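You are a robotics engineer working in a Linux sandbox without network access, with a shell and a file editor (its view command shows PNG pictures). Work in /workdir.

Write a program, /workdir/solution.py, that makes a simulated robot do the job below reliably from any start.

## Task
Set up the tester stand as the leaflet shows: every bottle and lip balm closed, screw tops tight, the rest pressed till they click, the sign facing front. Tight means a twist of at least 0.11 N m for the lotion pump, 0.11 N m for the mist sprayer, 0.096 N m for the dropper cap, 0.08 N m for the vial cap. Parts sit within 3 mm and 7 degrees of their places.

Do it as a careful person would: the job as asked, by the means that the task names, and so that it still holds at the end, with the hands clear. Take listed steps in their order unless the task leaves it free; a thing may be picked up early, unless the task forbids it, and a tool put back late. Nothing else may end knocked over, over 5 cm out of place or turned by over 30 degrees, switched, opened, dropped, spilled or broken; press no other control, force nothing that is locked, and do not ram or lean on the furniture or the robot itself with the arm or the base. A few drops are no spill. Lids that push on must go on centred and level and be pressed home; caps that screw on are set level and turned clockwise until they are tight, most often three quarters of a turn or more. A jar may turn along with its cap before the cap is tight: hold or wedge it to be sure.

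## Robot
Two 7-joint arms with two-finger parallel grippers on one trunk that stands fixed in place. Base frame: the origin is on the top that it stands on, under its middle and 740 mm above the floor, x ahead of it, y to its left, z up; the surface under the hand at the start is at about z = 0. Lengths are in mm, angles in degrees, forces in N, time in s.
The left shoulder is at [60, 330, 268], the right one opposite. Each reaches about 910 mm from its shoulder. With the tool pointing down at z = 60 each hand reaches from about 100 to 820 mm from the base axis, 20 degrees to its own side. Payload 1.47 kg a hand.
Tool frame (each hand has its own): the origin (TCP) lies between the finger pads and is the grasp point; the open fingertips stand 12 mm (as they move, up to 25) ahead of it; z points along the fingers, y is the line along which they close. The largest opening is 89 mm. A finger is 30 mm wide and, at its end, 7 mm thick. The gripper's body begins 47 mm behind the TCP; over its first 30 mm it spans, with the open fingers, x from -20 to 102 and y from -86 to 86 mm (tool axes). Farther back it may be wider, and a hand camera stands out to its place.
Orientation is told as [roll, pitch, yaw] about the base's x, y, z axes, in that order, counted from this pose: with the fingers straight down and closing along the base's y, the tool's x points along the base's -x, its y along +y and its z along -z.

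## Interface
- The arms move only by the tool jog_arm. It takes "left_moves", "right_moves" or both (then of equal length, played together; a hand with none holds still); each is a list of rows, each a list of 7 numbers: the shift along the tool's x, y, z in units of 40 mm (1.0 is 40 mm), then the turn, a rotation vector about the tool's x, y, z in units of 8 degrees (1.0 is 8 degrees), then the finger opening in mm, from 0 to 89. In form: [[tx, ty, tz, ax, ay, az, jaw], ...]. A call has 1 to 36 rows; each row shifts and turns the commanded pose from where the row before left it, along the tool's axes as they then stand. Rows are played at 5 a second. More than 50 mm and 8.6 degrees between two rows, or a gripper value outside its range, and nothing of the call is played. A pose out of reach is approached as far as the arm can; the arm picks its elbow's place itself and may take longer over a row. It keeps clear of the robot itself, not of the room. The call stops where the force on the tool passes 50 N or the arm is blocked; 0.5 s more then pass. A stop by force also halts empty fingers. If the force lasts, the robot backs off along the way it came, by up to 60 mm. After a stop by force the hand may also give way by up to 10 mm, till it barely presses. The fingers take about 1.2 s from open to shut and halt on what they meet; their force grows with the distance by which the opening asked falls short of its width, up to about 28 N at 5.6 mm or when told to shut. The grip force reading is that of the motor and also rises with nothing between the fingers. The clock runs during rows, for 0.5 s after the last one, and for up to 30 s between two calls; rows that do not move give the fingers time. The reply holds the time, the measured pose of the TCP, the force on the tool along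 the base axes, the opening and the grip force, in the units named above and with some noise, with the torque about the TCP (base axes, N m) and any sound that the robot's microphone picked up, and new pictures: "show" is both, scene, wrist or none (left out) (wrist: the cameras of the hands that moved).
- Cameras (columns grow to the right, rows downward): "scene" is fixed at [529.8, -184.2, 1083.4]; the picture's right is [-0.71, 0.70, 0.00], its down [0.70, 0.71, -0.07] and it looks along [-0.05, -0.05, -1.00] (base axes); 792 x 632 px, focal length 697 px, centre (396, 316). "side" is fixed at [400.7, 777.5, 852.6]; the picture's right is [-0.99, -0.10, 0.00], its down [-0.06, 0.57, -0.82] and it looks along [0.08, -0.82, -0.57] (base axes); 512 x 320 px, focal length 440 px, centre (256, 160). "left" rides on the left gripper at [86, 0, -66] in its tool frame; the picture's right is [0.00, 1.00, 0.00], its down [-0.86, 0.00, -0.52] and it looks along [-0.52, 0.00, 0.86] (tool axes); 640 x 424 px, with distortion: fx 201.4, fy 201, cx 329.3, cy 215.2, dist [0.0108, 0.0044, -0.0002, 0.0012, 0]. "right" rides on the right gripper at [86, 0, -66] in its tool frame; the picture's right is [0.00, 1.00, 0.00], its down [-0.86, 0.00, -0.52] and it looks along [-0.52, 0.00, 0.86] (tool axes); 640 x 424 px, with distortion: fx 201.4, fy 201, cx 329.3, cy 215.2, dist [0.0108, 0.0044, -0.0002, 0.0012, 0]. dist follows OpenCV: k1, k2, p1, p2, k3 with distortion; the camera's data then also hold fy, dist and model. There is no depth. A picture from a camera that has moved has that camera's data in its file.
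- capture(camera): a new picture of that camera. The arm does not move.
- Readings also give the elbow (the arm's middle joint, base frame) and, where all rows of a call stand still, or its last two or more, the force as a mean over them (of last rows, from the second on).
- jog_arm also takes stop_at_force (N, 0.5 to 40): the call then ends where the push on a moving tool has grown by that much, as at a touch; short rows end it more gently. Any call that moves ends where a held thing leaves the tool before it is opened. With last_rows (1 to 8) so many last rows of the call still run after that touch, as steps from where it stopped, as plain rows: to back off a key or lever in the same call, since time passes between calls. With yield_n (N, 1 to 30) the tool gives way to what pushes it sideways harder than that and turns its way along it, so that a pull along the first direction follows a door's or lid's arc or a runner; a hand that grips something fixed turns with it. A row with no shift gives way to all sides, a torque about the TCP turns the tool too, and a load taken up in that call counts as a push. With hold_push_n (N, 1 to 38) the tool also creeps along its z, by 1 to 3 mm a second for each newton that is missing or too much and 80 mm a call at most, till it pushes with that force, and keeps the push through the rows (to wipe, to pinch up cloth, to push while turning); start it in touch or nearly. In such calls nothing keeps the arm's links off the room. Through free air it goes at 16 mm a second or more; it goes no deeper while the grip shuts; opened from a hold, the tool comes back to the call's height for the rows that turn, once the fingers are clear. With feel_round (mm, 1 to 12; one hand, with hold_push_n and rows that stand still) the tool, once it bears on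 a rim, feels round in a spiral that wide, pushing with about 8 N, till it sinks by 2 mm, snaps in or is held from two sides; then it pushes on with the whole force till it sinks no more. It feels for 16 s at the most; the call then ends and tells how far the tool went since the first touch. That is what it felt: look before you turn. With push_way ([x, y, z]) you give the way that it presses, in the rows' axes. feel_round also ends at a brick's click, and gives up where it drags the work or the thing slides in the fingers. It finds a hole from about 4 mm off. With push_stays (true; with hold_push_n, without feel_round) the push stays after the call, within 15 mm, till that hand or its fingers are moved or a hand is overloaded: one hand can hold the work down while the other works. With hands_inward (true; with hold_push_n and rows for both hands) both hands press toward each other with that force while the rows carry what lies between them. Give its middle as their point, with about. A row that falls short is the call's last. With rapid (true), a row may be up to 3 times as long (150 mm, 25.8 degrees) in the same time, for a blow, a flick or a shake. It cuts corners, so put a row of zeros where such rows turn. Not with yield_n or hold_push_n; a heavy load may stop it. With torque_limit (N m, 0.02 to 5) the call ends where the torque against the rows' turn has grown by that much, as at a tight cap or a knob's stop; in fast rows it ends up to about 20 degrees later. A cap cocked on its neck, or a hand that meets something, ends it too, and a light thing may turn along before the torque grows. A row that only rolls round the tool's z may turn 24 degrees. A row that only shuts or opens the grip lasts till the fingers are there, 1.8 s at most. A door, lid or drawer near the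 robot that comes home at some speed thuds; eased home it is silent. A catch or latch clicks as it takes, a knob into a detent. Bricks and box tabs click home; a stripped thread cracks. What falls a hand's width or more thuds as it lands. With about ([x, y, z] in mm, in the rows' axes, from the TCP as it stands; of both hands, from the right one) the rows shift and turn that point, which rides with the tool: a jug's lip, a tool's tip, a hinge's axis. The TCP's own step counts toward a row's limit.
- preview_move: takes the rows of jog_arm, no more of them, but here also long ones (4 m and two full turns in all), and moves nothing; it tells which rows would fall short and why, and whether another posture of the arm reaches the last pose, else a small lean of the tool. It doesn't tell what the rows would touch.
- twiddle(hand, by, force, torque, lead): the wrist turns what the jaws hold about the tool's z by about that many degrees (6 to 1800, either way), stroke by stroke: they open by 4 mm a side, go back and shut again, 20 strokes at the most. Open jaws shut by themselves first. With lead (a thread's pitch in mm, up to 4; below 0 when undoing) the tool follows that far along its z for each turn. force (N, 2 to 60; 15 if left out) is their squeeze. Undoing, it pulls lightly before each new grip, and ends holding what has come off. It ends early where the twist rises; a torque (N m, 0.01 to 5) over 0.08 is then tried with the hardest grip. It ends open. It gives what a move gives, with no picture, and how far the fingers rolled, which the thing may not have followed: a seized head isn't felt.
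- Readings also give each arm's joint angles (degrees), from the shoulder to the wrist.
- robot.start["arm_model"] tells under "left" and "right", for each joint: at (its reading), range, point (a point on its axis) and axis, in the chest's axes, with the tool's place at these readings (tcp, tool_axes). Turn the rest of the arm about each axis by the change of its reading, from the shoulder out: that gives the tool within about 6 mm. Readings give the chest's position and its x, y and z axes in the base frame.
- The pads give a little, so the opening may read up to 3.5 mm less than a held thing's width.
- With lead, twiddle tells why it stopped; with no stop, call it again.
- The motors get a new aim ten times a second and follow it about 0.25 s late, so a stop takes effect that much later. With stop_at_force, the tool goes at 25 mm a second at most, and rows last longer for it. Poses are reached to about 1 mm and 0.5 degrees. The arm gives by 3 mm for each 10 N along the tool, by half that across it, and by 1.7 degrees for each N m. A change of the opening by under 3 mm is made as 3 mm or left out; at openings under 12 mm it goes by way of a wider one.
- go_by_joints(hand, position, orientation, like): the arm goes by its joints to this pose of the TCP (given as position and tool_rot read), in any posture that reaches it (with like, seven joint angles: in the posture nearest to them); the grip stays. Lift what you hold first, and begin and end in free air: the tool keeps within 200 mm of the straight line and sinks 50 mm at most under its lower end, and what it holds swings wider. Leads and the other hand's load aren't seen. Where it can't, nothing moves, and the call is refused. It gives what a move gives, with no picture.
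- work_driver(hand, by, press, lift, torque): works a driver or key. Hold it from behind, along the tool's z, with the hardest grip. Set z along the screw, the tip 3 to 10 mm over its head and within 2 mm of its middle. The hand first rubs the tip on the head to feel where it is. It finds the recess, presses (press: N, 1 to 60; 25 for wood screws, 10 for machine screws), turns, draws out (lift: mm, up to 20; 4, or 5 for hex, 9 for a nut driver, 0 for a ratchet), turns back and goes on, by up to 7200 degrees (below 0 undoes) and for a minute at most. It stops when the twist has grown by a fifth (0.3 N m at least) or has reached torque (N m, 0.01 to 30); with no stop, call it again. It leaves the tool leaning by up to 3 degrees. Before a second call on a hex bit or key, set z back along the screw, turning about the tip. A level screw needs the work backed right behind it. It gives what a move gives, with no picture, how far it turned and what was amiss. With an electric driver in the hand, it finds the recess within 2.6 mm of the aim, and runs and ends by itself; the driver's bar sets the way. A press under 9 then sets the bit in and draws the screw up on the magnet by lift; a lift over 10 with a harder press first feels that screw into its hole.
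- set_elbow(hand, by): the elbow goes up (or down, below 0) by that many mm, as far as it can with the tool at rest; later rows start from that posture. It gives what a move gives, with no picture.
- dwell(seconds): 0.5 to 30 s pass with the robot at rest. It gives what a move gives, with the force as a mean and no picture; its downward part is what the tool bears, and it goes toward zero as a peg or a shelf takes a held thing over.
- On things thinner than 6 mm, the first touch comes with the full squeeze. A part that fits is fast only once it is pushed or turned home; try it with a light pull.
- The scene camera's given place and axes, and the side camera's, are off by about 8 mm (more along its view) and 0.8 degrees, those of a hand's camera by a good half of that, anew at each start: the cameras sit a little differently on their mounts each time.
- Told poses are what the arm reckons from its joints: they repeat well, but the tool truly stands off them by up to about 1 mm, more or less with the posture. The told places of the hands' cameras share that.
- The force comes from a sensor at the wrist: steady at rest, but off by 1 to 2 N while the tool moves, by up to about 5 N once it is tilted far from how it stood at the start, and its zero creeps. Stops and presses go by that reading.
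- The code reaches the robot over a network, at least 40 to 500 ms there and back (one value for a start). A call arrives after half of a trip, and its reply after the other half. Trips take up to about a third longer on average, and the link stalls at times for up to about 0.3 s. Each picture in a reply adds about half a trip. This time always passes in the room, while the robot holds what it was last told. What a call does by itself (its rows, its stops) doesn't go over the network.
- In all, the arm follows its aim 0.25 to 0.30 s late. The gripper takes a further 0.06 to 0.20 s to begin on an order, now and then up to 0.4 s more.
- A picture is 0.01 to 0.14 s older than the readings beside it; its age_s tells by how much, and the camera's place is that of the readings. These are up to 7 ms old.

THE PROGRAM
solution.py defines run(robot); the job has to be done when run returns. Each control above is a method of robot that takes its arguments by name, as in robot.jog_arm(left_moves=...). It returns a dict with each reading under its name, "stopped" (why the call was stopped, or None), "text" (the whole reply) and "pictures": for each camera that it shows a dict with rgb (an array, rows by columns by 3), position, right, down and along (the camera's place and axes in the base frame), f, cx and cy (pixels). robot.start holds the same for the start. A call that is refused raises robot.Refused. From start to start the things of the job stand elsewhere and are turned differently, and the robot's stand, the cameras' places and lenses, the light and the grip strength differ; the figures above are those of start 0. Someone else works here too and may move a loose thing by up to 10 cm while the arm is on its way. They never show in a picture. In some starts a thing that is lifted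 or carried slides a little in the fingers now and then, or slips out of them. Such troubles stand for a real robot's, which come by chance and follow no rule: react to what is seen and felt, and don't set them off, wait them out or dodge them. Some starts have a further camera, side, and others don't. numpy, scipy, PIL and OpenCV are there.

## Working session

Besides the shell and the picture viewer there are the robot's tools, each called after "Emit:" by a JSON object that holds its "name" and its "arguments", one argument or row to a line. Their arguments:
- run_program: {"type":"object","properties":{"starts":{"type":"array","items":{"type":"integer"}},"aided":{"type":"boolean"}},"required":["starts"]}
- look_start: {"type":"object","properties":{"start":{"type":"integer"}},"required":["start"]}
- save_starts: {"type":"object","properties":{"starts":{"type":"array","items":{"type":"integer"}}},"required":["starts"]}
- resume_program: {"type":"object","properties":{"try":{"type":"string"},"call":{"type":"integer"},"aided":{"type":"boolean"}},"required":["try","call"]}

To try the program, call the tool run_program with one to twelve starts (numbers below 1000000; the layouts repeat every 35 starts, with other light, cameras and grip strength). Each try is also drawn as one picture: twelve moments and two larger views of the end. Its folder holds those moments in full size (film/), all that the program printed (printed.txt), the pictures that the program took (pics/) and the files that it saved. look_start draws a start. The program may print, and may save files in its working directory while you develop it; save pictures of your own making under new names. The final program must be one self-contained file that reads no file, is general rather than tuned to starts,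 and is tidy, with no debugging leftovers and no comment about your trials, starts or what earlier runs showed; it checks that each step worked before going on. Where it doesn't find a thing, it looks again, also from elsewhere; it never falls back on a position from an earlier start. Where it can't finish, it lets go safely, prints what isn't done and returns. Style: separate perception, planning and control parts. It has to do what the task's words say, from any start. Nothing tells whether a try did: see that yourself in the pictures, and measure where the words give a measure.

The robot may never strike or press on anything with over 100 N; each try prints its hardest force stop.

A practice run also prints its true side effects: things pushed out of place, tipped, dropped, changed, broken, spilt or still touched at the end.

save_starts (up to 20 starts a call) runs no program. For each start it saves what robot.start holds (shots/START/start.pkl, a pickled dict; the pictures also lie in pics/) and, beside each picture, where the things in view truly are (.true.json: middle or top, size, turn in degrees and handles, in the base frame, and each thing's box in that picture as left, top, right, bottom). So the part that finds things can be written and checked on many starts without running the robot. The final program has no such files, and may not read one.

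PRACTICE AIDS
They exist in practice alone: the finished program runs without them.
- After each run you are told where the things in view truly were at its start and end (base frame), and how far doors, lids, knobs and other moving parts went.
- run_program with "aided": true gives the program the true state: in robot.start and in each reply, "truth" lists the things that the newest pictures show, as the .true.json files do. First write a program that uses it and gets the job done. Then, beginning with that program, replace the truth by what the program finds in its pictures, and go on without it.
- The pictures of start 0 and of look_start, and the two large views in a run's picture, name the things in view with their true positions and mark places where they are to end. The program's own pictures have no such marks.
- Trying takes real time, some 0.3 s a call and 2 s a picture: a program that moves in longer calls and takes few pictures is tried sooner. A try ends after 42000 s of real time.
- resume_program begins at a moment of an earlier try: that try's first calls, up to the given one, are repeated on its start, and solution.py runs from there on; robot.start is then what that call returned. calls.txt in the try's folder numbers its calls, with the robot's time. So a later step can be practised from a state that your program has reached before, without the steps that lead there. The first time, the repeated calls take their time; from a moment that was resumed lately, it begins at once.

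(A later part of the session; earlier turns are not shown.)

```bash
cd /workdir/dev/src; cat e_planning.py
```

```text
from d4_judge import *
# ======================================================================================================================
# PLANNING: free space
# ======================================================================================================================


class Room:
    """Height maps of all that a hand or an arm must stay clear of, grown by several margins."""

    CELL, CORNER, SHAPE = 2.0, np.array([-420.0, -1080.0]), (760, 1080)
    MARGINS = (1.5, 3.0, 5.0, 8.0, 12.0)
    FINGER_COST = np.array([np.inf, 9.0, 4.0, 1.0, 0.3, 0.0])        # by the number of margins that are kept
    BODY_COST = np.array([np.inf, np.inf, 12.0, 4.0, 1.0, 0.0])
    COARSE, ARM_MARGINS = 4, (62.0, 76.0, 95.0)
    ARM_COST = np.array([np.inf, 6.0, 1.5, 0.0])
    NOTHING = -200.0

    def __init__(self, world, parts, others, blanket=NOTHING):
        """parts: (name, pose) of the things to keep clear of; others: balls of the arm that stands still;
        blanket: a height to keep above everywhere."""
        self.world, self.others = world, others
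        heights = np.maximum(self.furniture(world), np.float32(blanket))
        for name, pose in parts:
            self.paint(heights, carry(pose, KINDS[name].skin(1.6)))
        coarse = cv2.dilate(heights, np.ones((self.COARSE,) * 2), anchor=(0, 0))[::self.COARSE, ::self.COARSE]
        coarse = np.maximum(coarse, MAT_TOP)
        self.arm_maps = [self.grown(coarse, margin, self.CELL * self.COARSE).ravel() for margin in self.ARM_MARGINS]
        for side in (-1, 1):
            self.paint(heights, lathe([(330, 66)], 1.6) + SHOULDER * [1, side, 0])
        self.maps = [self.grown(heights, margin, self.CELL).ravel() for margin in self.MARGINS]

    _furniture = {}

    @classmethod
    def furniture(cls, world):
        key = (world.stand.tobytes(), world.leaflet.tobytes())
        if key not in cls._furniture:
            cells = cls.CORNER + cls.CELL * (np.indices(cls.SHAPE, np.float32).transpose(1, 2, 0) + 0.5)
            heights = np.full(cls.SHAPE, cls.NOTHING, np.float32)
            heights[(cells - world.stand[:2, 3]) @ world.stand[:2, 1] > WALL] = 2000
            for radius, top in TRUNK:
                heights[np.linalg.norm(cells, axis=2) < radius] = top
            ends = (-STAND_HALF_LENGTH, STAND_HALF_LENGTH)
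            cls.paint(heights, carry(world.stand, sheet(*ends, -STAND_HALF_DEPTH, STAND_STEP, LOW_TOP, 1.4)))
            cls.paint(heights, carry(world.stand, sheet(*ends, STAND_STEP, STAND_HALF_DEPTH, HIGH_TOP, 1.4)))
            for x, y, radius, _, top in POSTS:
                cls.paint(heights, carry(world.stand, lathe([(top, radius)], 1.4) + [x, y, 0]))
            board = sheet(-LEAFLET_WIDTH / 2 - 5, LEAFLET_WIDTH / 2 + 5, -5, LEAFLET_HEIGHT + 60, 8, 1.4)
            board = board @ turn(0, LEAFLET_SLOPE).T
            board[:, 2] = np.minimum(board[:, 2], LEAFLET_HEIGHT * np.sin(np.radians(LEAFLET_SLOPE)) + 10)
            cls.paint(heights, carry(world.leaflet, board))
            cls._furniture = {key: heights}
        return cls._furniture[key]

    @classmethod
    def cells(cls, points, coarse=1):
        rows, columns = cls.SHAPE[0] // coarse, cls.SHAPE[1] // coarse
        i = ((points[..., 0] - np.float32(cls.CORNER[0])) / (cls.CELL * coarse)).astype(np.int32).clip(0, rows - 1)
        j = ((points[..., 1] - np.float32(cls.CORNER[1])) / (cls.CELL * coarse)).astype(np.int32).clip(0, columns - 1)
        return i * columns + j

    @classmethod
    def paint(cls, heights, points):
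        np.maximum.at(heights.ravel(), cls.cells(points), points[:, 2].astype(np.float32))

    @staticmethod
    def grown(heights, margin, cell):
        layers = []
        for across, above in ((1.0, 0.55), (0.75, 1.0)):
            radius = across * margin / cell
            grid = np.arange(-int(radius + 0.3), int(radius + 0.3) + 1)
            disc = (np.hypot(*np.meshgrid(grid, grid)) <= radius + 0.3).astype(np.uint8)
            layers.append(cv2.dilate(heights, disc) + np.float32(above * margin))
        return np.maximum(*layers)

    def kept(self, points, maps, coarse=1):
        """For each set of points, how many of the margins all of them keep."""
        cells, heights = self.cells(points, coarse), points[..., 2]
        count, doubtful = np.full(len(points), len(maps)), np.arange(len(points))
        for layer in maps[::-1]:
            doubtful = doubtful[(heights[doubtful] < layer[cells[doubtful]]).any(1)]
            count[doubtful] -= 1
        return count

    def top_near(self, point):
        """The height of the highest thing within a hand's width of a point."""
        return self.arm_maps[0][self.cells(point, self.COARSE)] - self.ARM_MARGINS[0]

    def hand_cost(self, poses, opening):
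        """How tight the hand stands at each of these poses; infinite where it would touch."""
        fingers, body = hand_points(opening)
        poses = poses.astype(np.float32)
        cost = self.FINGER_COST[self.kept(carry(poses, fingers), self.maps)]
        free = np.flatnonzero(np.isfinite(cost))
        points = carry(poses[free], body)
        cost[free] += self.BODY_COST[self.kept(points, self.maps)]
        cost[free[points[..., 2].min(1, initial=np.inf) < self.world.stand[2, 3] + MAT_TOP + 7]] = np.inf
        return cost

    def arm_cost(self, arm, joints):
        """How awkward each posture is; infinite where the arm would touch the room, itself or the other arm."""
        balls, slack = arm.balls(joints).astype(np.float32), arm.slack(joints)
        elbow, wrist, hand = arm.ELBOW_BALL, arm.WRIST_BALL, arm.HAND_BALL
        cost = self.ARM_COST[self.kept(balls[:, 1:hand], self.arm_maps, self.COARSE)]
        cost += 0.25 * beyond(slack, 15, np.inf) + 0.15 * beyond(joints[:, 3], 50, 150)
        cost += 0.05 * beyond(joints[:, 4], -90, 90) + 0.08 * beyond(joints[:, 5], 5, 110)
        cost += 0.01 * beyond(balls[:, wrist, 2] - balls[:, elbow, 2], -np.inf, 0)
        cost += 0.02 * beyond(balls[:, elbow, 2], 420, np.inf)
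        own = np.minimum(nearest(balls[:, hand:], balls[:, :wrist]), nearest(balls[:, wrist:], balls[:, :elbow]))
        folded = (joints[:, 3] < 32) | (joints[:, 3] > 165) | (joints[:, 5] > 128) | (own < 132)
        cost[(slack < 4) | folded | (nearest(balls, self.others[None]) < 145)] = np.inf
        for posture in arm.refused:
            cost[np.abs(joints - posture).max(1) < 8] = np.inf
        return cost

    def clears(self, poses, load):
        """For each pose, whether a load (points in the tool frame) stays above everything."""
        return self.kept(carry(poses.astype(np.float32), load), self.maps) > 1

    def roomy(self, poses, opening, load):
        """For each pose, whether the hand and its load (points in the tool frame) are well clear of everything."""
        points = carry(poses.astype(np.float32), np.vstack([*hand_points(opening), load]))
        floor = np.maximum(self.maps[-1][self.cells(points)], self.world.stand[2, 3] + MAT_TOP + 12)
        return (points[..., 2] > floor).all(1)

    def passable(self, arm, joints, opening, load):
        """Whether arm, hand and load are well clear in all these postures."""
        return np.isfinite(self.arm_cost(arm, joints)).all() and self.roomy(arm.tool(joints), opening, load).all()


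# ======================================================================================================================
# PLANNING: ways through free air
# ======================================================================================================================

NO_LOAD = np.zeros((0, 3))


def swing_samples(arm, start, end, spacing):
    """Postures along a swing of the joints, so many that the hand moves by about spacing mm between two."""
    marks = arm.balls(np.linspace(start, end, 13))[:, arm.WRIST_BALL:]
    return np.linspace(start, end, int(12 * np.linalg.norm(np.diff(marks, axis=0), axis=2).max() / spacing) + 2)


def legs(arm, start, end):
    """Splits a swing of the joints so that the tool stays near the straight line in each leg."""
    path = arm.tool(np.linspace(start, end, 30))[:, :3, 3]
    strays = gap_to_segment(path, path[0], path[-1] + 1e-3).max()
    sinks = min(path[0, 2], path[-1, 2]) - path[:, 2].min()
    if strays < 150 and sinks < 30:
        return [end]
    middle = (start + end) / 2
    return legs(arm, start, middle) + legs(arm, middle, end)


def route(arm, room, start, end, opening, load=NO_LOAD):
    """Postures to swing through, from start to end, or None where no way is found."""
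    cramped = not room.passable(arm, start[None], opening, load)

    def free(a, b):
        samples = swing_samples(arm, a, b, 12)
        samples = samples[min(4 if cramped and a is start else 1, len(samples) - 1):]
        return room.passable(arm, samples[::-7], opening, load) and room.passable(arm, samples, opening, load)

    def walk(stations):
        return [q for a, b in zip(stations, stations[1:]) for q in legs(arm, a, b)]

    if free(start, end):
        return walk([start, end])
    rng = np.random.default_rng(0)
    from_start, to_end = [], []
    for spread in np.linspace(8, 60, 300):
        via = start + rng.uniform(0, 1) * (end - start) + rng.normal(0, spread, 7)
        if not room.passable(arm, via[None], opening, load):
            continue
        first, last = free(start, via), free(via, end)
        if first and last:
            return walk([start, via, end])
        pairs = [(via, b) for b in to_end[-4:]] if first else [(a, via) for a in from_start[-4:]] if last else []
        for a, b in pairs:
            if free(a, b):
                return walk([start, a, b, end])
        (from_start if first else to_end if last else []).append(via)
    return None


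@dataclass
class Stroke:
    """A working pose, and the pose straight above from which the hand comes down to it."""

    low: np.ndarray
    high: np.ndarray
    joints: np.ndarray                           # the posture at the high pose
    opening: float
    cost: float


def travel_cost(joints, start):
    change = np.abs(joints - start)
    return 0.012 * change[..., :4].max(-1) + 0.006 * change[..., 4:].max(-1)


def stroke_to(arm, room, low, opening, start, load=NO_LOAD, turn_by=0.0):
    """The best way down to a pose, or None. With turn_by, the tool must also be able to turn that far there."""
    joints = arm.postures(low)
    cost = room.arm_cost(arm, joints) + travel_cost(joints, start) if len(joints) else np.zeros(0)
    best = np.argsort(cost)[:14]
    joints = joints[best[np.isfinite(cost[best])]]
    if not len(joints):
        return None
    points = carry(low, np.vstack([hand_points(opening)[0], load]))
    rise = max(room.top_near(low[:3, 3]) + 22 - points[:, 2].min(), 50)
    high = shifted(low, UP * rise)
    track, kept = arm.follow(joints, between(low, high, int(rise / 30) + 1))
    tried = np.concatenate([joints[:, None], track], 1)
    if turn_by:
        more, also = arm.follow(joints, low @ upright(np.zeros(3), steps(0, turn_by, 10)[1:]))
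        tried, kept = np.concatenate([tried, more], 1), kept & also
    cost = room.arm_cost(arm, tried.reshape(-1, 7)).reshape(len(joints), -1).max(1) + travel_cost(track[:, -1], start)
    cost[~kept] = np.inf
    best = cost.argmin()
    return Stroke(low, high, track[best, -1], opening, cost[best]) if np.isfinite(cost[best]) else None


def plan_view(arm, room, start, opening, points, sight, distance, screens):
    """The best posture from which the hand's camera sees the points, from about that direction and distance."""
    heading, tilt, far = (a.ravel() for a in np.meshgrid(np.arange(0.0, 360, 15), CAMERA_TILT + np.arange(-36, 50, 12),
                                                         distance * np.array([1, 1.12, 1.3, 1.5, 1.8, 2.2])))
    axes = tool_axes(heading, tilt)
    sights = axes @ turn(1, -CAMERA_TILT)[:, 2]
    eyes = points.mean(0) - far[:, None] * sights
    poses = make_pose(axes, eyes - axes @ CAMERA_PLACE)
    costs = 0.08 * angle_between(sights, sight) + 0.035 * (far - distance)
    clear = np.flatnonzero(room.roomy(poses, opening, NO_LOAD))
    best, limit = None, np.inf
    for i in clear[np.argsort(costs[clear])]:
        if costs[i] > limit - 0.7:
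            break
        extra = costs[i] + 10 * screens.hide(eyes[i], points).mean()
        joints = arm.postures(poses[i]) if extra < limit - 0.7 else []
        if len(joints):
            cost = room.arm_cost(arm, joints) + travel_cost(joints, start) + extra
            if cost.min() < limit:
                best, limit = joints[cost.argmin()], cost.min()
    return best


def plan_rest(arm, room, start, places):
    """The best posture with the hand pointing about down at one of the places."""
    poses = [make_pose(tool_axes(heading, 10.0), place) for place in places for heading in np.arange(0.0, 360, 45)]
    joints = np.vstack([np.zeros((0, 7))] + [arm.postures(pose) for pose in poses])
    cost = room.arm_cost(arm, joints) + travel_cost(joints, start)
    return joints[cost.argmin()] if np.isfinite(cost).any() else None


def jog_is_free(arm, room, start, poses, opening, load):
    """Whether the arm can follow the poses from its posture without hand, load or links touching anything."""
    track, kept = arm.follow(start[None], poses)
    return (kept[0] and np.isfinite(room.arm_cost(arm, track[0])).all() and room.clears(poses, load).all()
            and np.isfinite(room.hand_cost(poses, opening)).all())


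def plan_peeks(arm, room, start, hover, opening, load, points, screens_at):
    """Two poses near hover, the farther one first, from which the hand's camera sees the points past its load."""
    forward, options = unit(hover[:3, 0] * [1, 1, 0]), []
    for height, ahead in ((h, a) for h in (3, 18, 35, 60) for a in (0, -18, 18, -36, 36)):
        pose = shifted(hover, UP * height + forward * ahead)
        if np.isfinite(room.hand_cost(pose[None], opening)[0]) and room.clears(pose[None], load)[0]:
            eye = carry(pose, CAMERA_PLACE)
            hidden = screens_at(pose).hide(eye, points).mean()
            options.append((6 * hidden + 0.015 * np.linalg.norm(eye - points.mean(0)), pose, eye - points.mean(0)))
    pairs = [(a[0] + b[0] + 0.2 * max(20 - angle_between(a[2], b[2]), 0), a[1], b[1])
             for a in options for b in options if np.linalg.norm(a[2]) >= np.linalg.norm(b[2])]
    for _, *poses in sorted(pairs, key=lambda pair: pair[0])[:30]:
        way = np.vstack([between(a, b, 3) for a, b in zip([arm.tool(start), *poses], poses)])
        track, kept = arm.follow(start[None], way)
        if kept[0] and np.isfinite(room.arm_cost(arm, track[0])).all():
            return poses
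    return [hover]


# ======================================================================================================================
# PLANNING: grips
# ======================================================================================================================

TILT_RANGE = (-60.0, 100.0)
GAPS = ((9.0, 0.0), (6.0, 0.5), (4.0, 2.0))      # room between each open finger and the part, and its cost


@dataclass
class Transfer:
    """How one hand takes a part and sets it down."""

    hold: np.ndarray                             # the part's pose in the tool frame
    pick: Stroke
    place: Stroke
    cost: float


def holding(lean, foot):
    """A part's pose in the tool frame; lean is the tool's tilt while the part is upright."""
    return make_pose(tool_axes(0.0, lean).swapaxes(-1, -2), foot)


@lru_cache(maxsize=None)
def grip_table(kind):
    """All grips on a part's band: lean, the foot's place in the tool frame, and a cost for a short or skewed hold."""
    lean, across, behind = (a.ravel() for a in np.meshgrid(np.arange(-175.0, 181, 5), np.arange(-15.0, 16, 1.5),
                                                           np.arange(-3.0, 30, 1.5)))
    tip, axis = fingertip(kind.width), holding(lean, np.zeros(3))[:, :3, 2]
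    foot = np.c_[across, 0 * across, tip - behind] - axis * kind.middle
    levels = steps(*kind.band, 1.0)
    line = foot[:, None] + axis[:, None] * levels[:, None]
    inside = np.minimum(PAD_HALF_WIDTH - np.abs(line[..., 0]), np.minimum(tip - line[..., 2],
                                                                          line[..., 2] - tip + PAD_LENGTH))
    contact = np.clip(inside / 4, 0, 1).sum(1) / min(len(levels), 18)
    cost = 12 * np.clip(1 - contact, 0, 1) ** 1.5 + 0.04 * np.abs(across) + 0.02 * np.abs(behind - 12)
    good = contact > 0.3
    return lean[good], foot[good], cost[good]


def ways_to_face(kind, pose):
    """The headings from which level jaws can close on a part, each with how far the part leans that way."""
    slant = angle_between(pose[:3, 2], UP)
    if kind.length:
        return azimuth(pose[:3, 0]) + np.array([0.0, 180.0]), np.zeros(2)
    if slant < 8 or slant > 172:
        return np.arange(0.0, 360, 10), np.full(36, 180.0 * (slant > 90))
    return azimuth(pose[:3, 2]) + np.array([0.0, 180.0]), np.array([slant, -slant])


def tool_at(kind, pose, lean, foot, heading, slant):
    """The tool pose that holds a part, which is at pose, with the given grip."""
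    axes = tool_axes(heading, lean - slant)
    middle = kind.middle
    in_tool = foot + holding(lean, foot)[..., :3, 2] * middle
    return make_pose(axes, carry(pose, UP * middle) - (axes @ in_tool[..., None])[..., 0])


def pad_bottom(poses, opening):
    """The height of the finger pads' lowest point."""
    x, z = PAD_HALF_WIDTH - PAD_CORNER, fingertip(opening) - PAD_CORNER
    corners = [(x, 0, z), (-x, 0, z), (x, 0, z - 36), (-x, 0, z - 36)]
    return carry(poses, corners)[..., 2].min(-1) - PAD_CORNER


def usable_grips(kind, stations):
    """The few best grips for each lean that keep the fingers above the given heights at each (pose, height)."""
    lean, foot, cost = grip_table(kind)
    for pose, lowest in stations:
        fits = np.full(len(lean), np.inf)
        for slant in set(ways_to_face(kind, pose)[1]):
            tilt = wrap(lean - slant)
            spare = pad_bottom(tool_at(kind, pose, lean, foot, 0.0, slant), kind.width) - lowest
            able = (tilt >= TILT_RANGE[0]) & (tilt <= TILT_RANGE[1]) & (spare >= 0)
            fits = np.where(able, np.minimum(fits, 0.02 * np.abs(tilt) + 0.5 * np.clip(2 - spare, 0, 2)), fits)
        lean, foot, cost = (a[np.isfinite(fits)] for a in (lean, foot, cost + fits))
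    chosen = []
    for value in np.unique(lean):
        left = np.flatnonzero(lean == value)
        for _ in range(3):
            if len(left):
                chosen.append(left[cost[left].argmin()])
                left = left[np.linalg.norm(foot[left] - foot[chosen[-1]], axis=1) > 5]
    return [(lean[i], foot[i], cost[i]) for i in sorted(chosen, key=lambda i: cost[i])]


def hand_options(room, kind, pose, lean, foot):
    """(cost, tool pose, opening) for each free way to have this grip on a part at pose, the best first."""
    heading, slant = ways_to_face(kind, pose)
    tilt = wrap(lean - slant)
    able = (tilt >= TILT_RANGE[0]) & (tilt <= TILT_RANGE[1])
    poses = tool_at(kind, pose, lean, foot, heading[able], slant[able])
    openings = [round(kind.width + 2 * gap) for gap, _ in GAPS]
    cost = np.array([room.hand_cost(poses, opening) + extra for opening, (_, extra) in zip(openings, GAPS)])
    options = [(cost[g, i], poses[i], openings[g]) for i, g in enumerate(cost.argmin(0)) if np.isfinite(cost[g, i])]
    return sorted(options, key=lambda option: option[0])


def best_stroke(arm, room, options, start, limit=np.inf, **more):
    """The cheapest stroke to one of the options, if it costs less than limit."""
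    best = None
    for cost, pose, opening in options:
        if cost >= limit - 0.3:
            break
        stroke = stroke_to(arm, room, pose, opening, start, **more)
        if stroke and stroke.cost + cost < limit:
            best = replace(stroke, cost=stroke.cost + cost)
            limit = best.cost
    return best


def floor_at(world, kind, pose):
    """How low the fingers may come beside a loose part."""
    return world.ground(carry(pose, UP * kind.middle) + ring(20, 0, 8)).max() + 1.2


def plan_transfer(arm, room, kind, start, source, target, lowest):
    """The best way to take a part from source to target, where the fingers may come down to the height lowest."""
    best = None
    for lean, foot, cost in usable_grips(kind, [(source, floor_at(room.world, kind, source)), (target, lowest)]):
        limit = (best.cost - 1.0 if best else np.inf) - cost
        if limit < 2:
            break
        picks = hand_options(room, kind, source, lean, foot)
        places = hand_options(room, kind, target, lean, foot) if picks and picks[0][0] < limit else []
        load = carry(holding(lean, foot), kind.skin(8))
        pick = places and best_stroke(arm, room, picks, start, limit - places[0][0], load=load)
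        if pick:
            hold = np.linalg.inv(pick.low) @ source
            facing = [o for o in places if (o[1] @ hold)[:3, 0] @ target[:3, 0] > 0 or not kind.length]
            place = best_stroke(arm, room, facing, pick.joints, limit - pick.cost, load=load)
            if place:
                best = Transfer(hold, pick, place, cost + pick.cost + place.cost)
    return best


def resting_place(world, name):
    """Where a part comes to rest when it is set in place, before it is screwed or pressed home."""
    return shifted(world.home(name), UP * KINDS[name].travel)


def plan_setting(arm, room, name, start, source):
    target = resting_place(room.world, name)
    return plan_transfer(arm, room, KINDS[name], start, source, target, target[2, 3] + KINDS[name].reach)


def tool_for(low, hold, target, keep_heading):
    """The tool pose nearest to low that brings a held part to target."""
    if keep_heading:
        return target @ np.linalg.inv(hold)
    axis = (low @ hold)[:3, 2]
    swing = unit(np.cross(axis, target[:3, 2])) * np.radians(angle_between(axis, target[:3, 2]))
    axes = Rotation.from_rotvec(swing).as_matrix() @ low[:3, :3]
    return make_pose(axes, target[:3, 3] - axes @ hold[:3, 3])


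# ======================================================================================================================
# PLANNING: screwing, pressing, and moving parts to where they can be taken
# ======================================================================================================================


def pointing_down(fingertips, opening):
    """Tool poses, one for each 10 degrees of heading clockwise, that put the fingertips at a point."""
    return make_pose(tool_axes(np.arange(0.0, -360, -10), 0.0), fingertips + UP * fingertip(opening))


def plan_turning(arm, room, kind, pose, start):
    """A stroke down to a screw top, and the angle by which the hand is free to turn it in one go."""
    opening = round(kind.width + 9)
    poses = pointing_down(carry(pose, UP * max(kind.band[0] + 3, kind.band[1] - 18)), kind.width)
    cost = room.hand_cost(shifted(poses, -UP * min(kind.travel, 2.0)), opening)
    for arc in (180, 120, 90, 60, 40):
        worst = np.max([np.roll(cost, -k) for k in range(arc // 10 + 1)], 0)
        options = [(worst[i], poses[i], opening) for i in np.argsort(worst) if worst[i] < (6 if arc > 60 else 30)]
        stroke = best_stroke(arm, room, options, start, turn_by=arc)
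        if stroke:
            return stroke, arc
    raise Trouble(f"there is no room to turn the {kind.name}")


def plan_pressing(arm, room, kind, pose, start):
    """A stroke that ends with the shut fingertips on a part's top."""
    poses = pointing_down(carry(pose, UP * kind.height), 0)
    cost = room.hand_cost(shifted(poses, -UP * kind.travel), 0)
    stroke = best_stroke(arm, room, [(cost[i], poses[i], 0) for i in np.argsort(cost) if np.isfinite(cost[i])], start)
    if not stroke:
        raise Trouble(f"there is no room to press the {kind.name}")
    return stroke


def free_spots(world, name, near):
    """Points on the mat with room around them, the roomiest and nearest first."""
    spots = carry(world.stand, sheet(MAT[0] + 30, MAT[1] - 30, MAT[2] + 30, MAT[3] - 30, MAT_TOP, 15))
    stand = sheet(-STAND_HALF_LENGTH, STAND_HALF_LENGTH, -STAND_HALF_DEPTH, STAND_HALF_DEPTH, 0, 12)
    posts = [ring(radius, 0, 6) + [x, y, 0] for x, y, radius, *_ in POSTS]
    things = np.vstack([carry(world.stand, np.vstack([stand, *posts])),
                        *[carry(pose, KINDS[other].skin(12)) for other, pose in world.others(name)]])
    room = np.linalg.norm(spots[:, None, :2] - things[:, :2], axis=2).min(1)
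    merit = np.minimum(room, 70) - 0.04 * np.linalg.norm(spots - near, axis=1)
    chosen = []
    for i in np.argsort(-merit):
        if room[i] > 30 and all(np.linalg.norm(spots[i] - other) > 60 for other in chosen):
            chosen.append(spots[i])
    return chosen, things


def ways_to_leave(world, name, spot, things):
    """Poses in which a part can be left at a spot: upright if it can stand, or lying clear of other things."""
    kind, radius = KINDS[name], max(r for _, r in KINDS[name].profile)
    poses = [upright(spot)] if kind.profile[0][1] > 8 else []
    for axis in direction(azimuth(world.stand[:3, 0]) + np.arange(0.0, 360, 45)):
        pose = along(spot + UP * radius - axis * kind.middle, axis)
        skin = carry(pose, kind.skin(12))
        if nearest(skin[:, :2], things[:, :2]) > 15 and world.ground(skin).min() > spot[2] - 1:
            poses.append(pose)
    return poses


def plan_staging(arm, room, name, start, worth_having):
    """A transfer of a part to a free spot on the mat, and the pose that it gets there; None if there is none.

    worth_having(pose) gives the cost of going on from such a pose.
    """
    world, kind, best, limit = room.world, KINDS[name], None, np.inf
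    source = world.parts[name]
    spots, things = free_spots(world, name, world.middle(name))
    for spot in spots[:7]:
        for pose in ways_to_leave(world, name, spot, things):
            transfer = plan_transfer(arm, room, kind, start, source, pose, floor_at(world, kind, pose))
            cost = transfer.cost + worth_having(pose) if transfer and transfer.cost < limit else np.inf
            if cost < limit:
                best, limit = (transfer, pose), cost
        if limit < 25:
            break
    return best
```

```bash
cd /workdir/dev/src; cat d_vision.py d2_parts.py d4_judge.py
```

```text
from c_things import *
# ======================================================================================================================
# PERCEPTION: pictures, what hides what, and edges
# ======================================================================================================================

LENS_SPREAD = np.array([4, 4, 6, 0.7, 0.7, 0.7, 0.7, 2, 2, 0.5])     # shift, turn, focal length %, centre, distortion %
FAINTEST_EDGE = 0.2


@dataclass
class Screens:
    """Things that block the view: boxes as (pose, low corner, high corner) and rods as (end, end, radius)."""

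    boxes: list = field(default_factory=list)
    rods: list = field(default_factory=list)

    def __add__(self, other):
        return Screens(self.boxes + other.boxes, self.rods + other.rods)

    def hide(self, eye, points):
        """Which of the points cannot be seen from the eye."""
        sight = (points - eye).astype(np.float32)
        hidden = np.zeros(len(points), bool)
        for pose, low, high in self.boxes:
            start, pace = (eye - pose[:3, 3]) @ pose[:3, :3], 1 / (pose[:3, :3].T.astype(np.float32) @ sight.T + 1e-9)
            a, b = (np.float32(corner - start)[:, None] * pace for corner in (low, high))
            hidden |= np.maximum(np.minimum(a, b).max(0), 0) < np.minimum(np.maximum(a, b).min(0), 1)
        square = np.sum(sight ** 2, 1)
        for a, b, radius in self.rods:
            axis, length = unit(b - a).astype(np.float32), np.linalg.norm(b - a)
            start = (eye - a).astype(np.float32)
            rise, level = sight @ axis + 1e-9, start @ axis
            across = start - level * axis
            flat = square - rise ** 2 + 1e-6
            closest = -(sight @ across) / flat
            half = np.sqrt(np.maximum(closest ** 2 - (across @ across - radius ** 2) / flat, 0))
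            ends = -level / rise, (length - level) / rise
            hidden |= (np.maximum(np.maximum(closest - half, np.minimum(*ends)), 0)
                       < np.minimum(np.minimum(closest + half, np.maximum(*ends)), 1))
        return hidden


def hand_screens(tool, opening):
    tip, inner = fingertip(opening), opening / 2
    boxes = [(tool, (-26, -56, -140), (26, 56, -43))]
    for side in (tool, tool @ upright(np.zeros(3), 180.0)):
        boxes += [(side, (-17.5, inner - 0.7, tip - 60), (17.5, inner + 8.5, tip + 1.5)),
                  (side, (-10, inner, tip - 45), (10, inner + 15, tip - 6)),
                  (side, (-16, inner, -90), (16, inner + 24, tip - 38)),
                  (side, (-16, inner, -90), (16, 57 + 0.42 * opening, tip - 50))]
    return Screens(boxes)


def arm_screens(arm, joints, with_hand):
    balls = np.vstack([arm.shoulder * [1, 1, 0], arm.balls(joints)[:None if with_hand else arm.WRIST_BALL]])
    return Screens(rods=[(a - 40 * unit(b - a), b + 40 * unit(b - a), 62) for a, b in zip(balls, balls[1:])])


def post_screens(world, margin):
    return Screens(rods=[(*carry(world.stand, [(x, y, 0), (x, y, top + margin)]), radius + margin)
                         for x, y, radius, _, top in POSTS])


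def bench_screens(world, margin=-0.5, posts=True):
    """The stand and what stands fixed around it; by default a little smaller, so that its own edges count as seen."""
    x, y = STAND_HALF_LENGTH + margin, STAND_HALF_DEPTH + margin
    boxes = [(world.stand, (-x, -y, 0), (x, y, LOW_TOP + margin)),
             (world.stand, (-x, STAND_STEP - margin, 0), (x, y, HIGH_TOP + margin))]
    if world.leaflet is not None:
        board = world.leaflet @ make_pose(turn(0, LEAFLET_SLOPE), np.zeros(3))
        boxes.append((board, (-LEAFLET_WIDTH / 2 - 8, -8, -12), (LEAFLET_WIDTH / 2 + 8, LEAFLET_HEIGHT + 8, 10)))
        boxes.append((world.leaflet, (-LEAFLET_WIDTH / 2 - 8, -8, -1), (LEAFLET_WIDTH / 2 + 8, 300, 3)))
    feet = [(foot, foot + UP * 20, 70) for foot in SHOULDER * [(1, 1, 0), (1, -1, 0)]]
    fixed = Screens(boxes, feet + [(np.zeros(3), UP * 800, 75)])
    return fixed + post_screens(world, margin) if posts else fixed


class View:
    """A picture with its camera. The lens holds corrections to the camera's data and is shared by its pictures."""

    def __init__(self, picture, lens=None, screens=None):
        self.rgb = np.ascontiguousarray(picture["rgb"], np.uint8)
        self.lens = np.zeros(len(LENS_SPREAD)) if lens is None else lens
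        self.screens = screens or Screens()
        left, _, right = np.linalg.svd(np.transpose([picture["right"], picture["down"], picture["along"]]))
        self.told = make_pose(left @ right, picture["position"])
        self.focal = np.array([picture["f"], picture.get("fy", picture["f"])])
        self.centre = np.array([picture["cx"], picture["cy"]])
        self.distortion = np.array(picture.get("dist", np.zeros(5)), float)

    @property
    def eye(self):
        return carry(self.told, self.lens[:3])

    def project(self, points):
        """Pixel places of points; far outside the picture for what lies behind or beside the camera."""
        axes = self.told[:3, :3] @ cv2.Rodrigues(np.radians(self.lens[3:6]))[0]
        local = (points - self.eye.astype(points.dtype)) @ axes.astype(points.dtype)
        depth = np.maximum(local[..., 2], 1e-3)
        x, y = (local[..., 0] / depth).clip(-2.5, 2.5), (local[..., 1] / depth).clip(-2.5, 2.5)
        k1, k2, p1, p2, k3 = self.distortion.tolist()
        r = x * x + y * y
        gain = 1 + r * (k1 + float(self.lens[9]) / 100 + r * (k2 + r * k3))
        (fx, fy), (cx, cy) = (self.focal * (1 + self.lens[6] / 100)).tolist(), (self.centre + self.lens[7:9]).tolist()
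        return np.stack([(x * gain + 2 * p1 * x * y + p2 * (r + 2 * x * x)) * fx + cx,
                         (y * gain + p1 * (r + 2 * y * y) + 2 * p2 * x * y) * fy + cy], -1)

    def rays(self, pixels):
        """Directions in which the camera sees these pixels."""
        axes = self.told[:3, :3] @ cv2.Rodrigues(np.radians(self.lens[3:6]))[0]
        flat = bent = (pixels - self.centre - self.lens[7:9]) / (self.focal * (1 + self.lens[6] / 100))
        for _ in range(3):
            r = np.sum(flat ** 2, -1, keepdims=True)
            flat = bent / (1 + r * (self.distortion[0] + r * self.distortion[1]))
        return unit(flat @ axes[:, :2].T + axes[:, 2])

    def frames(self, pixels):
        rows, columns = self.rgb.shape[:2]
        return (pixels > 3).all(-1) & (pixels[..., 0] < columns - 4) & (pixels[..., 1] < rows - 4)

    def sees(self, points, screens=None):
        seen = self.frames(self.project(points))
        seen[seen] = ~(self.screens + (screens or Screens())).hide(self.eye, points[seen])
        return seen

    def tones(self):
        """Logarithms of the colours, in which light and shade only add a constant."""
        return np.log(self.rgb.astype(np.float32) + 12)


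def sample(image, pixels, smooth=cv2.INTER_LINEAR):
    flat = pixels.reshape(-1, 2).astype(np.float32)
    padded = np.resize(flat, (len(flat) // 1024 + 1, 1024, 2)) if len(flat) else np.zeros((1, 1024, 2), np.float32)
    values = cv2.remap(image, padded, None, smooth, borderMode=cv2.BORDER_REPLICATE)
    return values.reshape(-1, *image.shape[2:])[:len(flat)].reshape(pixels.shape[:-1] + image.shape[2:])


def warmth(view):
    """How much each pixel looks like bare wood, from -1 (grey or cold) to 1."""
    tones = cv2.blur(view.tones(), (3, 3))
    return np.clip((tones[..., 0] - tones[..., 2] - 0.36) / 0.12, -1, 1)


def find_edges(view, points, tangents, reach):
    """Looks across an outline, up to reach pixels each way, for the picture's edges.

    Returns for each point the pixel found, the normal of the outline there and the strength of the edge.
    """
    pixels = view.project(points)
    normals = unit(view.project(points + 0.2 * tangents) - pixels)[:, ::-1] * [-1, 1]
    offsets = np.arange(-reach - 1.0, reach + 1.01, 0.5)
    lines = pixels[:, None] + normals[:, None] * offsets[:, None]
    sideways = normals[:, None, ::-1] * [-0.8, 0.8]
    image = view.rgb.astype(np.float32)
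    colours = sum(sample(image, lines + k * sideways, cv2.INTER_CUBIC) for k in (-2, -1, 0, 1, 2)) / 5
    colours = np.sqrt(np.maximum(colours, 0) + 20)
    slope, offsets = np.linalg.norm(colours[:, 2:] - colours[:, :-2], axis=2), offsets[1:-1]
    peaks = (slope[:, 1:-1] >= slope[:, :-2]) & (slope[:, 1:-1] > slope[:, 2:])
    score = peaks * np.sqrt(slope[:, 1:-1]) * np.exp(-0.5 * (offsets[1:-1] / reach) ** 2)
    rows, best = np.arange(len(points)), score.argmax(1) + 1
    before, peak, after = (slope[rows, best + k] for k in (-1, 0, 1))
    shift = offsets[best] + 0.25 * (before - after) / np.minimum(before - 2 * peak + after, -1e-6)
    return pixels + normals * shift[:, None], normals, peak * (score.max(1) > 0)


def circle_outline(centre, radius, count):
    spokes = ring(1.0, 0.0, count)
    return centre + radius * spokes, np.cross(UP, spokes)


def line_outline(a, b, spacing):
    a, b = np.array(a, float), np.array(b, float)
    count = max(int(np.linalg.norm(b - a) / spacing), 2)
    share = (np.arange(count)[:, None] + 0.7) / (count + 0.4)
    return a + share * (b - a), np.tile(unit(b - a), (count, 1))


def rectangle_outline(x0, x1, y0, y1, z, spacing):
    corners = [(x0, y0, z), (x1, y0, z), (x1, y1, z), (x0, y1, z)]
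    return joined([line_outline(corners[i - 1], corners[i], spacing) for i in range(4)])


def joined(outlines):
    return tuple(np.concatenate(part) for part in zip(*outlines))


def settle(residuals, start, scale, priors, rounds=3):
    """Robust least squares by Gauss-Newton steps. Returns the values found and their information matrix.

    residuals(x) are distances in pixels; those well beyond scale count little. priors(x) are plain residuals.
    """
    x = np.array(start, float)
    for _ in range(rounds):
        errors = residuals(x)
        weights = 1 / (1 + (errors / scale) ** 2) / scale

        def stacked(at):
            return np.r_[residuals(at) * weights, priors(at)]

        here = np.r_[errors * weights, priors(x)]
        jacobian = np.transpose([(stacked(x + step) - here) / 1e-3 for step in np.eye(len(x)) * 1e-3])
        information = jacobian.T @ jacobian
        x -= np.linalg.solve(information + 1e-9 * np.eye(len(x)), jacobian.T @ here)
    return x, information


# ======================================================================================================================
# PERCEPTION: the stand, the cameras' own errors and the leaflet
# ======================================================================================================================


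def spot_stand(views):
    """The stand's rough pose, from the pattern of wooden stand, grey mat and wooden bench."""
    cell = 6.0
    ground = sheet(-402, 1302, -1200, 600, MAT_TOP, cell)
    total, count = np.zeros(len(ground), np.float32), np.full(len(ground), 0.3, np.float32)
    for view in views:
        seen = view.sees(ground) & (np.linalg.norm(ground - view.eye, axis=1) < 3 * view.eye[2])
        total[seen] += sample(warmth(view), view.project(ground[seen]))
        count += seen
    ground = ground.reshape(-1, len(np.unique(ground[:, 0])), 3)
    wood = np.pad((total / count).reshape(ground.shape[:2]), 75)
    grid = sheet(-450, 450, -450, 450, 0, cell).reshape(151, 151, 3)

    def match(heading):
        local = grid @ turn(2, heading)
        beyond_mat = outside(local, MAT)
        on_stand = (np.abs(local[..., :2]) < (STAND_HALF_LENGTH, STAND_HALF_DEPTH)).all(-1)
        pattern = np.select([on_stand, beyond_mat < 0, beyond_mat < 45], [2.0, -1.0, 1.5], 0.0).astype(np.float32)
        _, score, _, (column, row) = cv2.minMaxLoc(cv2.matchTemplate(wood, pattern, cv2.TM_CCORR))
        return score / np.abs(pattern).sum(), heading, ground[row, column] * [1, 1, 0]

    rough = max(map(match, np.arange(0.0, 360, 5)), key=lambda found: found[0])[1]
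    score, heading, origin = max(map(match, rough + np.arange(-4, 4.1, 0.5)), key=lambda found: found[0])
    return upright(origin, heading) if score > 0.25 else None


@lru_cache(maxsize=None)
def stand_outline():
    """Points and tangents on the sharp edges of stand and mat, in the stand's frame."""
    x, y = STAND_HALF_LENGTH, STAND_HALF_DEPTH
    edges = [rectangle_outline(*MAT, MAT_TOP, 14), rectangle_outline(-x, x, STAND_STEP, y, HIGH_TOP, 7),
             rectangle_outline(-x, x, -y, STAND_STEP, LOW_TOP, 7),
             rectangle_outline(-SLOT_HALF_LENGTH, SLOT_HALF_LENGTH, SLOT_ROW - SLOT_HALF_WIDTH,
                               SLOT_ROW + SLOT_HALF_WIDTH, HIGH_TOP, 7)]
    for name, radius in HOLES.items():
        across, row, _ = KINDS[name].home
        edges.append(circle_outline((across, row, HIGH_TOP if row > STAND_STEP else LOW_TOP), radius, 20))
        if row < STAND_STEP:
            edges.append(rectangle_outline(across - 14.1, across + 14.1, -71.6, -61.4, LOW_TOP, 4))
    edges += [circle_outline((across, row, top), bore, 12) for across, row, _, bore, top in POSTS[2:]]
    return joined(edges)


def moved(pose, change):
    """A pose after a shift (x, y, z) and a turn about the vertical."""
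    return make_pose(turn(2, change[3]) @ pose[:3, :3], pose[:3, 3] + change[:3])


def fit_stand(views, stand, screens, lenses=(), reaches=(2.5, 1.5), spread=(3, 3, 0.3, 0.5)):
    """Fits the stand's pose, and the given lenses in place, to the edges in the pictures.

    Returns the pose and the share of the edges in view that lie where it puts them.
    """
    points, tangents = stand_outline()
    spreads = np.concatenate([spread, *[LENS_SPREAD for _ in lenses]])
    x = np.concatenate([np.zeros(4), *lenses])

    def adopt(values):
        for i, lens in enumerate(lenses):
            lens[:] = values[4:].reshape(len(lenses), -1)[i]
        return moved(stand, values[:4])

    def residuals(values):
        pose = adopt(values)
        return np.concatenate([np.sum((view.project(carry(pose, own)) - pixels) * normals, 1)
                               for view, own, pixels, normals in matches])

    for reach in reaches:
        pose, matches, looked = adopt(x), [], 0
        placed, hidden = carry(pose, points), screens + bench_screens(World(pose))
        for view in views:
            seen = view.sees(placed, hidden) & (np.linalg.norm(placed - view.eye, axis=1) < 480)
            pixels, normals, strength = find_edges(view, placed[seen], tangents[seen] @ pose[:3, :3].T, reach)
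            clear = strength > 0.3
            matches.append((view, points[seen][clear], pixels[clear], normals[clear]))
            looked += seen.sum()
        x, _ = settle(residuals, x, 0.3 * reach, lambda values: 3 * values / spreads)
    share = np.sum(np.abs(residuals(x)) < 0.7) / max(looked, 40)
    return adopt(x), share


def find_board(views, maps, stand, width, height, slope, start, searches):
    """The pose (the middle of its lower edge) of a board that is low in the maps and has high values around it.

    Its lower edge counts if it leans, else its upper edge. searches: (spans, spacings, step across the edge), from
    coarse to fine, for its place along the stand's x and y and its heading.
    """
    half, level, low, high = (width / 2, 0, 0, 150) if slope < 90 else (width / 2, height, 55, height)
    edges = [((-half, level), (half, level), (0, -1 if level else 1)),
             ((-half, low), (-half, high), (1, 0)), ((half, low), (half, high), (-1, 0))]
    rims = [line_outline((*a, 3), (*b, 3), width / 30)[0] for a, b, _ in edges]
    inward = np.vstack([np.tile((*way, 0), (len(rim), 1)) for rim, (_, _, way) in zip(rims, edges)])

    def scores(poses, step):
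        total = np.zeros(len(poses))
        for sign in (1, -1):
            points = carry(poses.astype(np.float32), (np.vstack(rims) + sign * step * inward) @ turn(0, slope).T)
            for view, values in zip(views, maps):
                seen = view.sees(points.reshape(-1, 3)).reshape(points.shape[:2])
                total -= sign * (sample(values, view.project(points)) * seen).sum(1)
        return total

    best, rest = np.array([*start, 0.0]), UP * MAT_TOP * (slope == 90)
    for spans, spacings, step in searches:
        tries = best + np.stack(np.meshgrid(*[steps(-a, a, b) for a, b in zip(spans, spacings)]), -1).reshape(-1, 3)
        score = scores(stand @ upright(tries * [1, 1, 0] + rest, tries[:, 2]), step)
        best = tries[score.argmax()]
    return stand @ upright(best * [1, 1, 0] + rest, best[2]) if score.max() > 25 else None


def find_leaflet(views, stand):
    """The leaflet's pose, from where its pale sheet hides the wooden bench; None if it is not seen."""
    return find_board(views, [warmth(view) for view in views], stand, LEAFLET_WIDTH, LEAFLET_HEIGHT, LEAFLET_SLOPE,
                      (0, 230), [((200, 100, 21), (16, 8, 3), 9), ((16, 8, 3), (2, 2, 0.75), 3)])


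def find_sign(views, stand):
    """The pose of the sign where it stands behind the stand, from its pink face; None if it is not seen."""
    not_pink = [np.clip((0.03 - cv2.blur(view.tones(), (3, 3)) @ np.float32([1, -2, 1])) / 0.05, -1, 1) for view in views]
    return find_board(views, not_pink, stand, KINDS["sign"].length, KINDS["sign"].height, 90, (0, 150),
                      [((110, 72, 40), (11, 8, 8), 8), ((11, 8, 8), (2, 2, 1.5), 3)])
from d_vision import *
# ======================================================================================================================
# PERCEPTION: the exact pose of a part, from its edges
# ======================================================================================================================


def part_screens(kind, pose, shrink=0.0):
    if kind.length:
        return Screens([(pose, (-kind.length / 2 + shrink, -kind.width / 2 + shrink, shrink),
                         (kind.length / 2 - shrink, kind.width / 2 - shrink, kind.height - shrink))])
    return Screens(rods=[(*carry(pose, [UP * (z0 + shrink), UP * (z1 - shrink)]), min(r0, r1) - shrink)
                         for (z0, r0), (z1, r1) in zip(kind.profile, kind.profile[1:]) if z1 - z0 > 1.5])


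def part_outline(kind, pose, eye, spacing):
    """Points and tangents, in the part's frame, on the edges that it shows to a camera at eye."""
    eye = carry(np.linalg.inv(pose), eye)
    if kind.length:
        half, face = kind.length / 2, np.sign(eye[1]) * kind.width / 2
        sides = [line_outline((x, face, 14), (x, face, kind.height), 3 * spacing) for x in (-half, half)]
        ends = [line_outline((x, -1, kind.height), (x, 1, kind.height), spacing / 3) for x in (-half, half)]
        return joined([*sides, *ends, rectangle_outline(-half, half, -face, face, kind.height, 3 * spacing)])
    edges = [circle_outline(UP * z, radius, int(2 * np.pi * radius / spacing) + 4) for z, radius in kind.rims]
    for (z0, r0), (z1, r1) in zip(kind.profile, kind.profile[1:]):
        cosine = (r0 + (r1 - r0) * (eye[2] - z0) / (z1 - z0)) / np.hypot(*eye[:2]) if z1 - z0 > 2 else 1
        if abs(cosine) < 0.98:
            spokes = direction(azimuth(eye) + np.degrees(np.arccos(cosine)) * np.array([-1, 1]))
            edges += [line_outline(spoke * r0 + UP * z0, spoke * r1 + UP * z1, spacing) for spoke in spokes]
    points, tangents = joined(edges)
    shown = ~part_screens(kind, np.eye(4), 0.3).hide(eye, points)
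    return points[shown], tangents[shown]


def nudged(kind, pose, change):
    """A part's pose after a shift and a turn (a rotation vector in degrees) about its middle, along its own axes."""
    middle = UP * kind.middle
    axes = cv2.Rodrigues(np.radians(change[3:]))[0]
    return pose @ make_pose(axes, middle + change[:3] - axes @ middle)


@dataclass
class Fit:
    pose: np.ndarray
    share: float                                 # of the edges in view that lie where the pose puts them
    count: int                                   # of edge points in view
    doubt: float                                 # standard error of the part's middle, mm


def fit_part(views, kind, pose, screens, spread, reaches=(3.0, 2.0, 1.3)):
    """Fits a part's pose to the edges in the pictures. Spread tells how far it may be off, along its own axes."""
    x, information = np.zeros(6), np.diag(1 / np.square(spread))

    def residuals(change):
        moved_to = nudged(kind, pose, change)
        return np.concatenate([np.zeros(0)] + [np.sum((view.project(carry(moved_to, own)) - pixels) * normals, 1)
                                               for view, own, pixels, normals in matches])

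    for reach in reaches:
        now, matches, looked = nudged(kind, pose, x), [], 0
        for view in views:
            pixel = np.linalg.norm(view.eye - carry(now, UP * kind.middle)) / view.focal[0]
            points, tangents = part_outline(kind, now, view.eye, 2 * pixel)
            seen = view.sees(carry(now, points), screens)
            pixels, normals, strength = find_edges(view, carry(now, points[seen]), tangents[seen] @ now[:3, :3].T, reach)
            clear = strength > FAINTEST_EDGE
            matches.append((view, points[seen][clear], pixels[clear], normals[clear]))
            looked += seen.sum()
        x, information = settle(residuals, x, 0.4 * reach, lambda change: 2 * change / spread, rounds=2)
    doubt = 2 * np.sqrt(np.linalg.eigvalsh(np.linalg.inv(information)[:3, :3])[-1])
    return Fit(nudged(kind, pose, x), np.sum(np.abs(residuals(x)) < 0.7) / max(looked, 1), looked, doubt)


def best_fit(views, kind, pose, screens, spread, changes):
    """Fits a part from several changes of a pose, and returns the fit that most edges agree with."""
    fits = [fit_part(views, kind, nudged(kind, pose, np.array(change, float)), screens, spread) for change in changes]
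    return max(fits, key=lambda fit: fit.share)


def world_screens(world, *without):
    """Everything on the bench but the named parts."""
    return sum((part_screens(KINDS[name], pose) for name, pose in world.others(*without)), bench_screens(world))
from d3_search import *
# ======================================================================================================================
# PERCEPTION: keeping track of the parts
# ======================================================================================================================

# How far a pose may be off, along and about the part's own axes; the x of a lying part is upright.
STANDING_SPREAD = np.array([3, 3, 0.8, 0.5, 0.5, 0.1])
LYING_SPREAD = np.array([2, 3, 3, 6, 6, 0.1])
SIGN_SPREAD = np.array([3, 3, 0.8, 1.5, 0.3, 2])
SEATED_SPREAD = np.array([1.5, 1.5, 0.8, 1, 1, 0.1])
HELD_SPREAD = np.array([1.5, 1, 1.5, 1, 2, 0.3])


def is_lying(pose):
    return abs(pose[2, 2]) < 0.95


def spread_of(kind, pose):
    return SIGN_SPREAD if kind.length else LYING_SPREAD if is_lying(pose) else STANDING_SPREAD


def flipped(kind, pose):
    """The pose of a part that fills the same space the other way round."""
    return along(carry(pose, UP * kind.height), -pose[:3, 2])


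def shade_of_end(views, kind, pose, screens):
    """How bright the end face at a part's foot looks beside its side; None if no view shows that end."""
    found = []
    face = carry(pose, np.vstack([ring(radius, 0, 10) for radius in (2, 4.5)]))
    for view in views:
        if angle_between(view.eye - pose[:3, 3], -pose[:3, 2]) < 72 and view.sees(face, screens).mean() > 0.7:
            side = view.project(carry(pose, kind.skin(3)))
            green = view.tones()[..., 1]
            found.append(np.median(sample(green, view.project(face))) - np.percentile(sample(green, side), 70))
    return np.mean(found) if found else None


def mouth_to_foot(views, kind, pose, screens):
    """The pose of a shiny cap, turned round if need be so that its foot is the end that shows a dark bore."""
    poses = [pose, flipped(kind, pose)]
    tones = [shade_of_end(views, kind, each, screens) for each in poses]
    return poses[int(np.argmin([-0.55 if tone is None else tone for tone in tones]))]


def exact_pose(views, world, sighting):
    """A sighted part's pose from its edges, with the question settled which end is which."""
    kind, pose = sighting.kind, sighting.pose
    screens, spread = world_screens(world, kind.name), spread_of(kind, pose)
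    if not is_lying(pose):
        return fit_part(views, kind, pose, screens, spread).pose
    pitches = [(0, 0, 0, 0, angle, 0) for angle in ((0, -20, 20) if kind.height < 35 else (0,))]
    fit = best_fit(views, kind, pose, screens, spread, pitches)
    if kind.clear:
        reverse = kind.name in world.parts and world.parts[kind.name][:3, 2] @ fit.pose[:3, 2] < 0
        return flipped(kind, fit.pose) if reverse else fit.pose
    if kind.paints[0][1] == "silver":
        return mouth_to_foot(views, kind, fit.pose, screens)
    if kind.height < 35:
        rival = best_fit(views, kind, flipped(kind, pose), screens, spread, pitches)
        fit = max(fit, rival, key=lambda each: each.share)
    return fit.pose


def take_stock(views, world, wanted=(), centre=None, radius=np.inf):
    """Brings the poses of the loose parts up to date, and searches afresh for the wanted ones and the missing ones."""
    loose = [name for name in KINDS if name not in world.seated and name != "sign"]
    search = Search(views, world, world.others(*loose), centre, radius)
    found, unsure = {}, [name for name in loose if name in world.parts and name not in wanted]
    for _ in range(2):
        for name in unsure:
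            sighting = search.climb(KINDS[name], world.middle(name), world.parts[name][:3, 2])
            if sighting.plausible:
                found[name] = sighting
                search.explain(sighting.kind, sighting.pose)
        unsure = [name for name in unsure if name not in found]
    for name in unsure:
        there = search.sighting(KINDS[name], world.middle(name), world.parts[name][:3, 2])
        if there.area > 2 * sprite(there.kind, False)[2].min() and there.score < 0:
            world.missing.add(name)
    moved_away = {name: sighting for name, sighting in found.items() if sighting.score > 1.5 * sighting.area
                  and np.linalg.norm(sighting.middle - world.middle(name)) > 5}
    fresh = search.find([name for name in loose if name in (*wanted, *world.missing) and name not in found])
    fresh = {name: s for name, s in fresh.items() if name in wanted or s.score > 1.5 * s.area}
    world.missing = (world.missing | set(wanted)) - {*found, *fresh}
    world.parts.update({name: sighting.pose for name, sighting in fresh.items() if name not in world.parts})
    for name, sighting in {**moved_away, **fresh}.items():
        world.parts[name] = exact_pose(views, world, sighting)


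def sign_pose(views, world, pose):
    """The sign's pose from its edges, or None if it is not about where it was thought to be."""
    fit = best_fit(views, KINDS["sign"], pose, world_screens(world, "sign"), SIGN_SPREAD,
                   [(0, y, 0, 0, 0, 0) for y in (0, -2.5, 2.5)])
    return fit.pose if fit.share > 0.4 else None


def between_jaws(kind, local):
    """How a part, given in the tool frame, lies once the jaws have centred it."""
    middle, axis = carry(local, UP * kind.middle) * [1, 0, 1], unit(local[:3, 2] * [1, 0, 1])
    across = np.array([0, np.sign(local[1, 1]) if kind.length else 1.0, 0])
    return make_pose(np.c_[np.cross(across, axis), across, axis], middle - axis * kind.middle)


def fit_hold(view, kind, tool, hold, spread=HELD_SPREAD):
    """A held part's pose in the tool frame. Where it is not as thought, it may have slid or swung between the jaws."""
    fit = fit_part([view], kind, tool @ hold, Screens(), spread)
    if fit.share < 0.6 and not kind.length:
        slips = [(x, 0, z, 0, lean, 0) for x in (-4, 0, 4) for z in (-8, -4, 0, 4, 8) for lean in (-10, 0, 10)]
        rival = best_fit([view], kind, tool @ hold, Screens(), HELD_SPREAD * 2, slips)
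        fit = rival if rival.share > fit.share + 0.15 else fit
    return replace(fit, pose=np.linalg.inv(tool) @ fit.pose)
```

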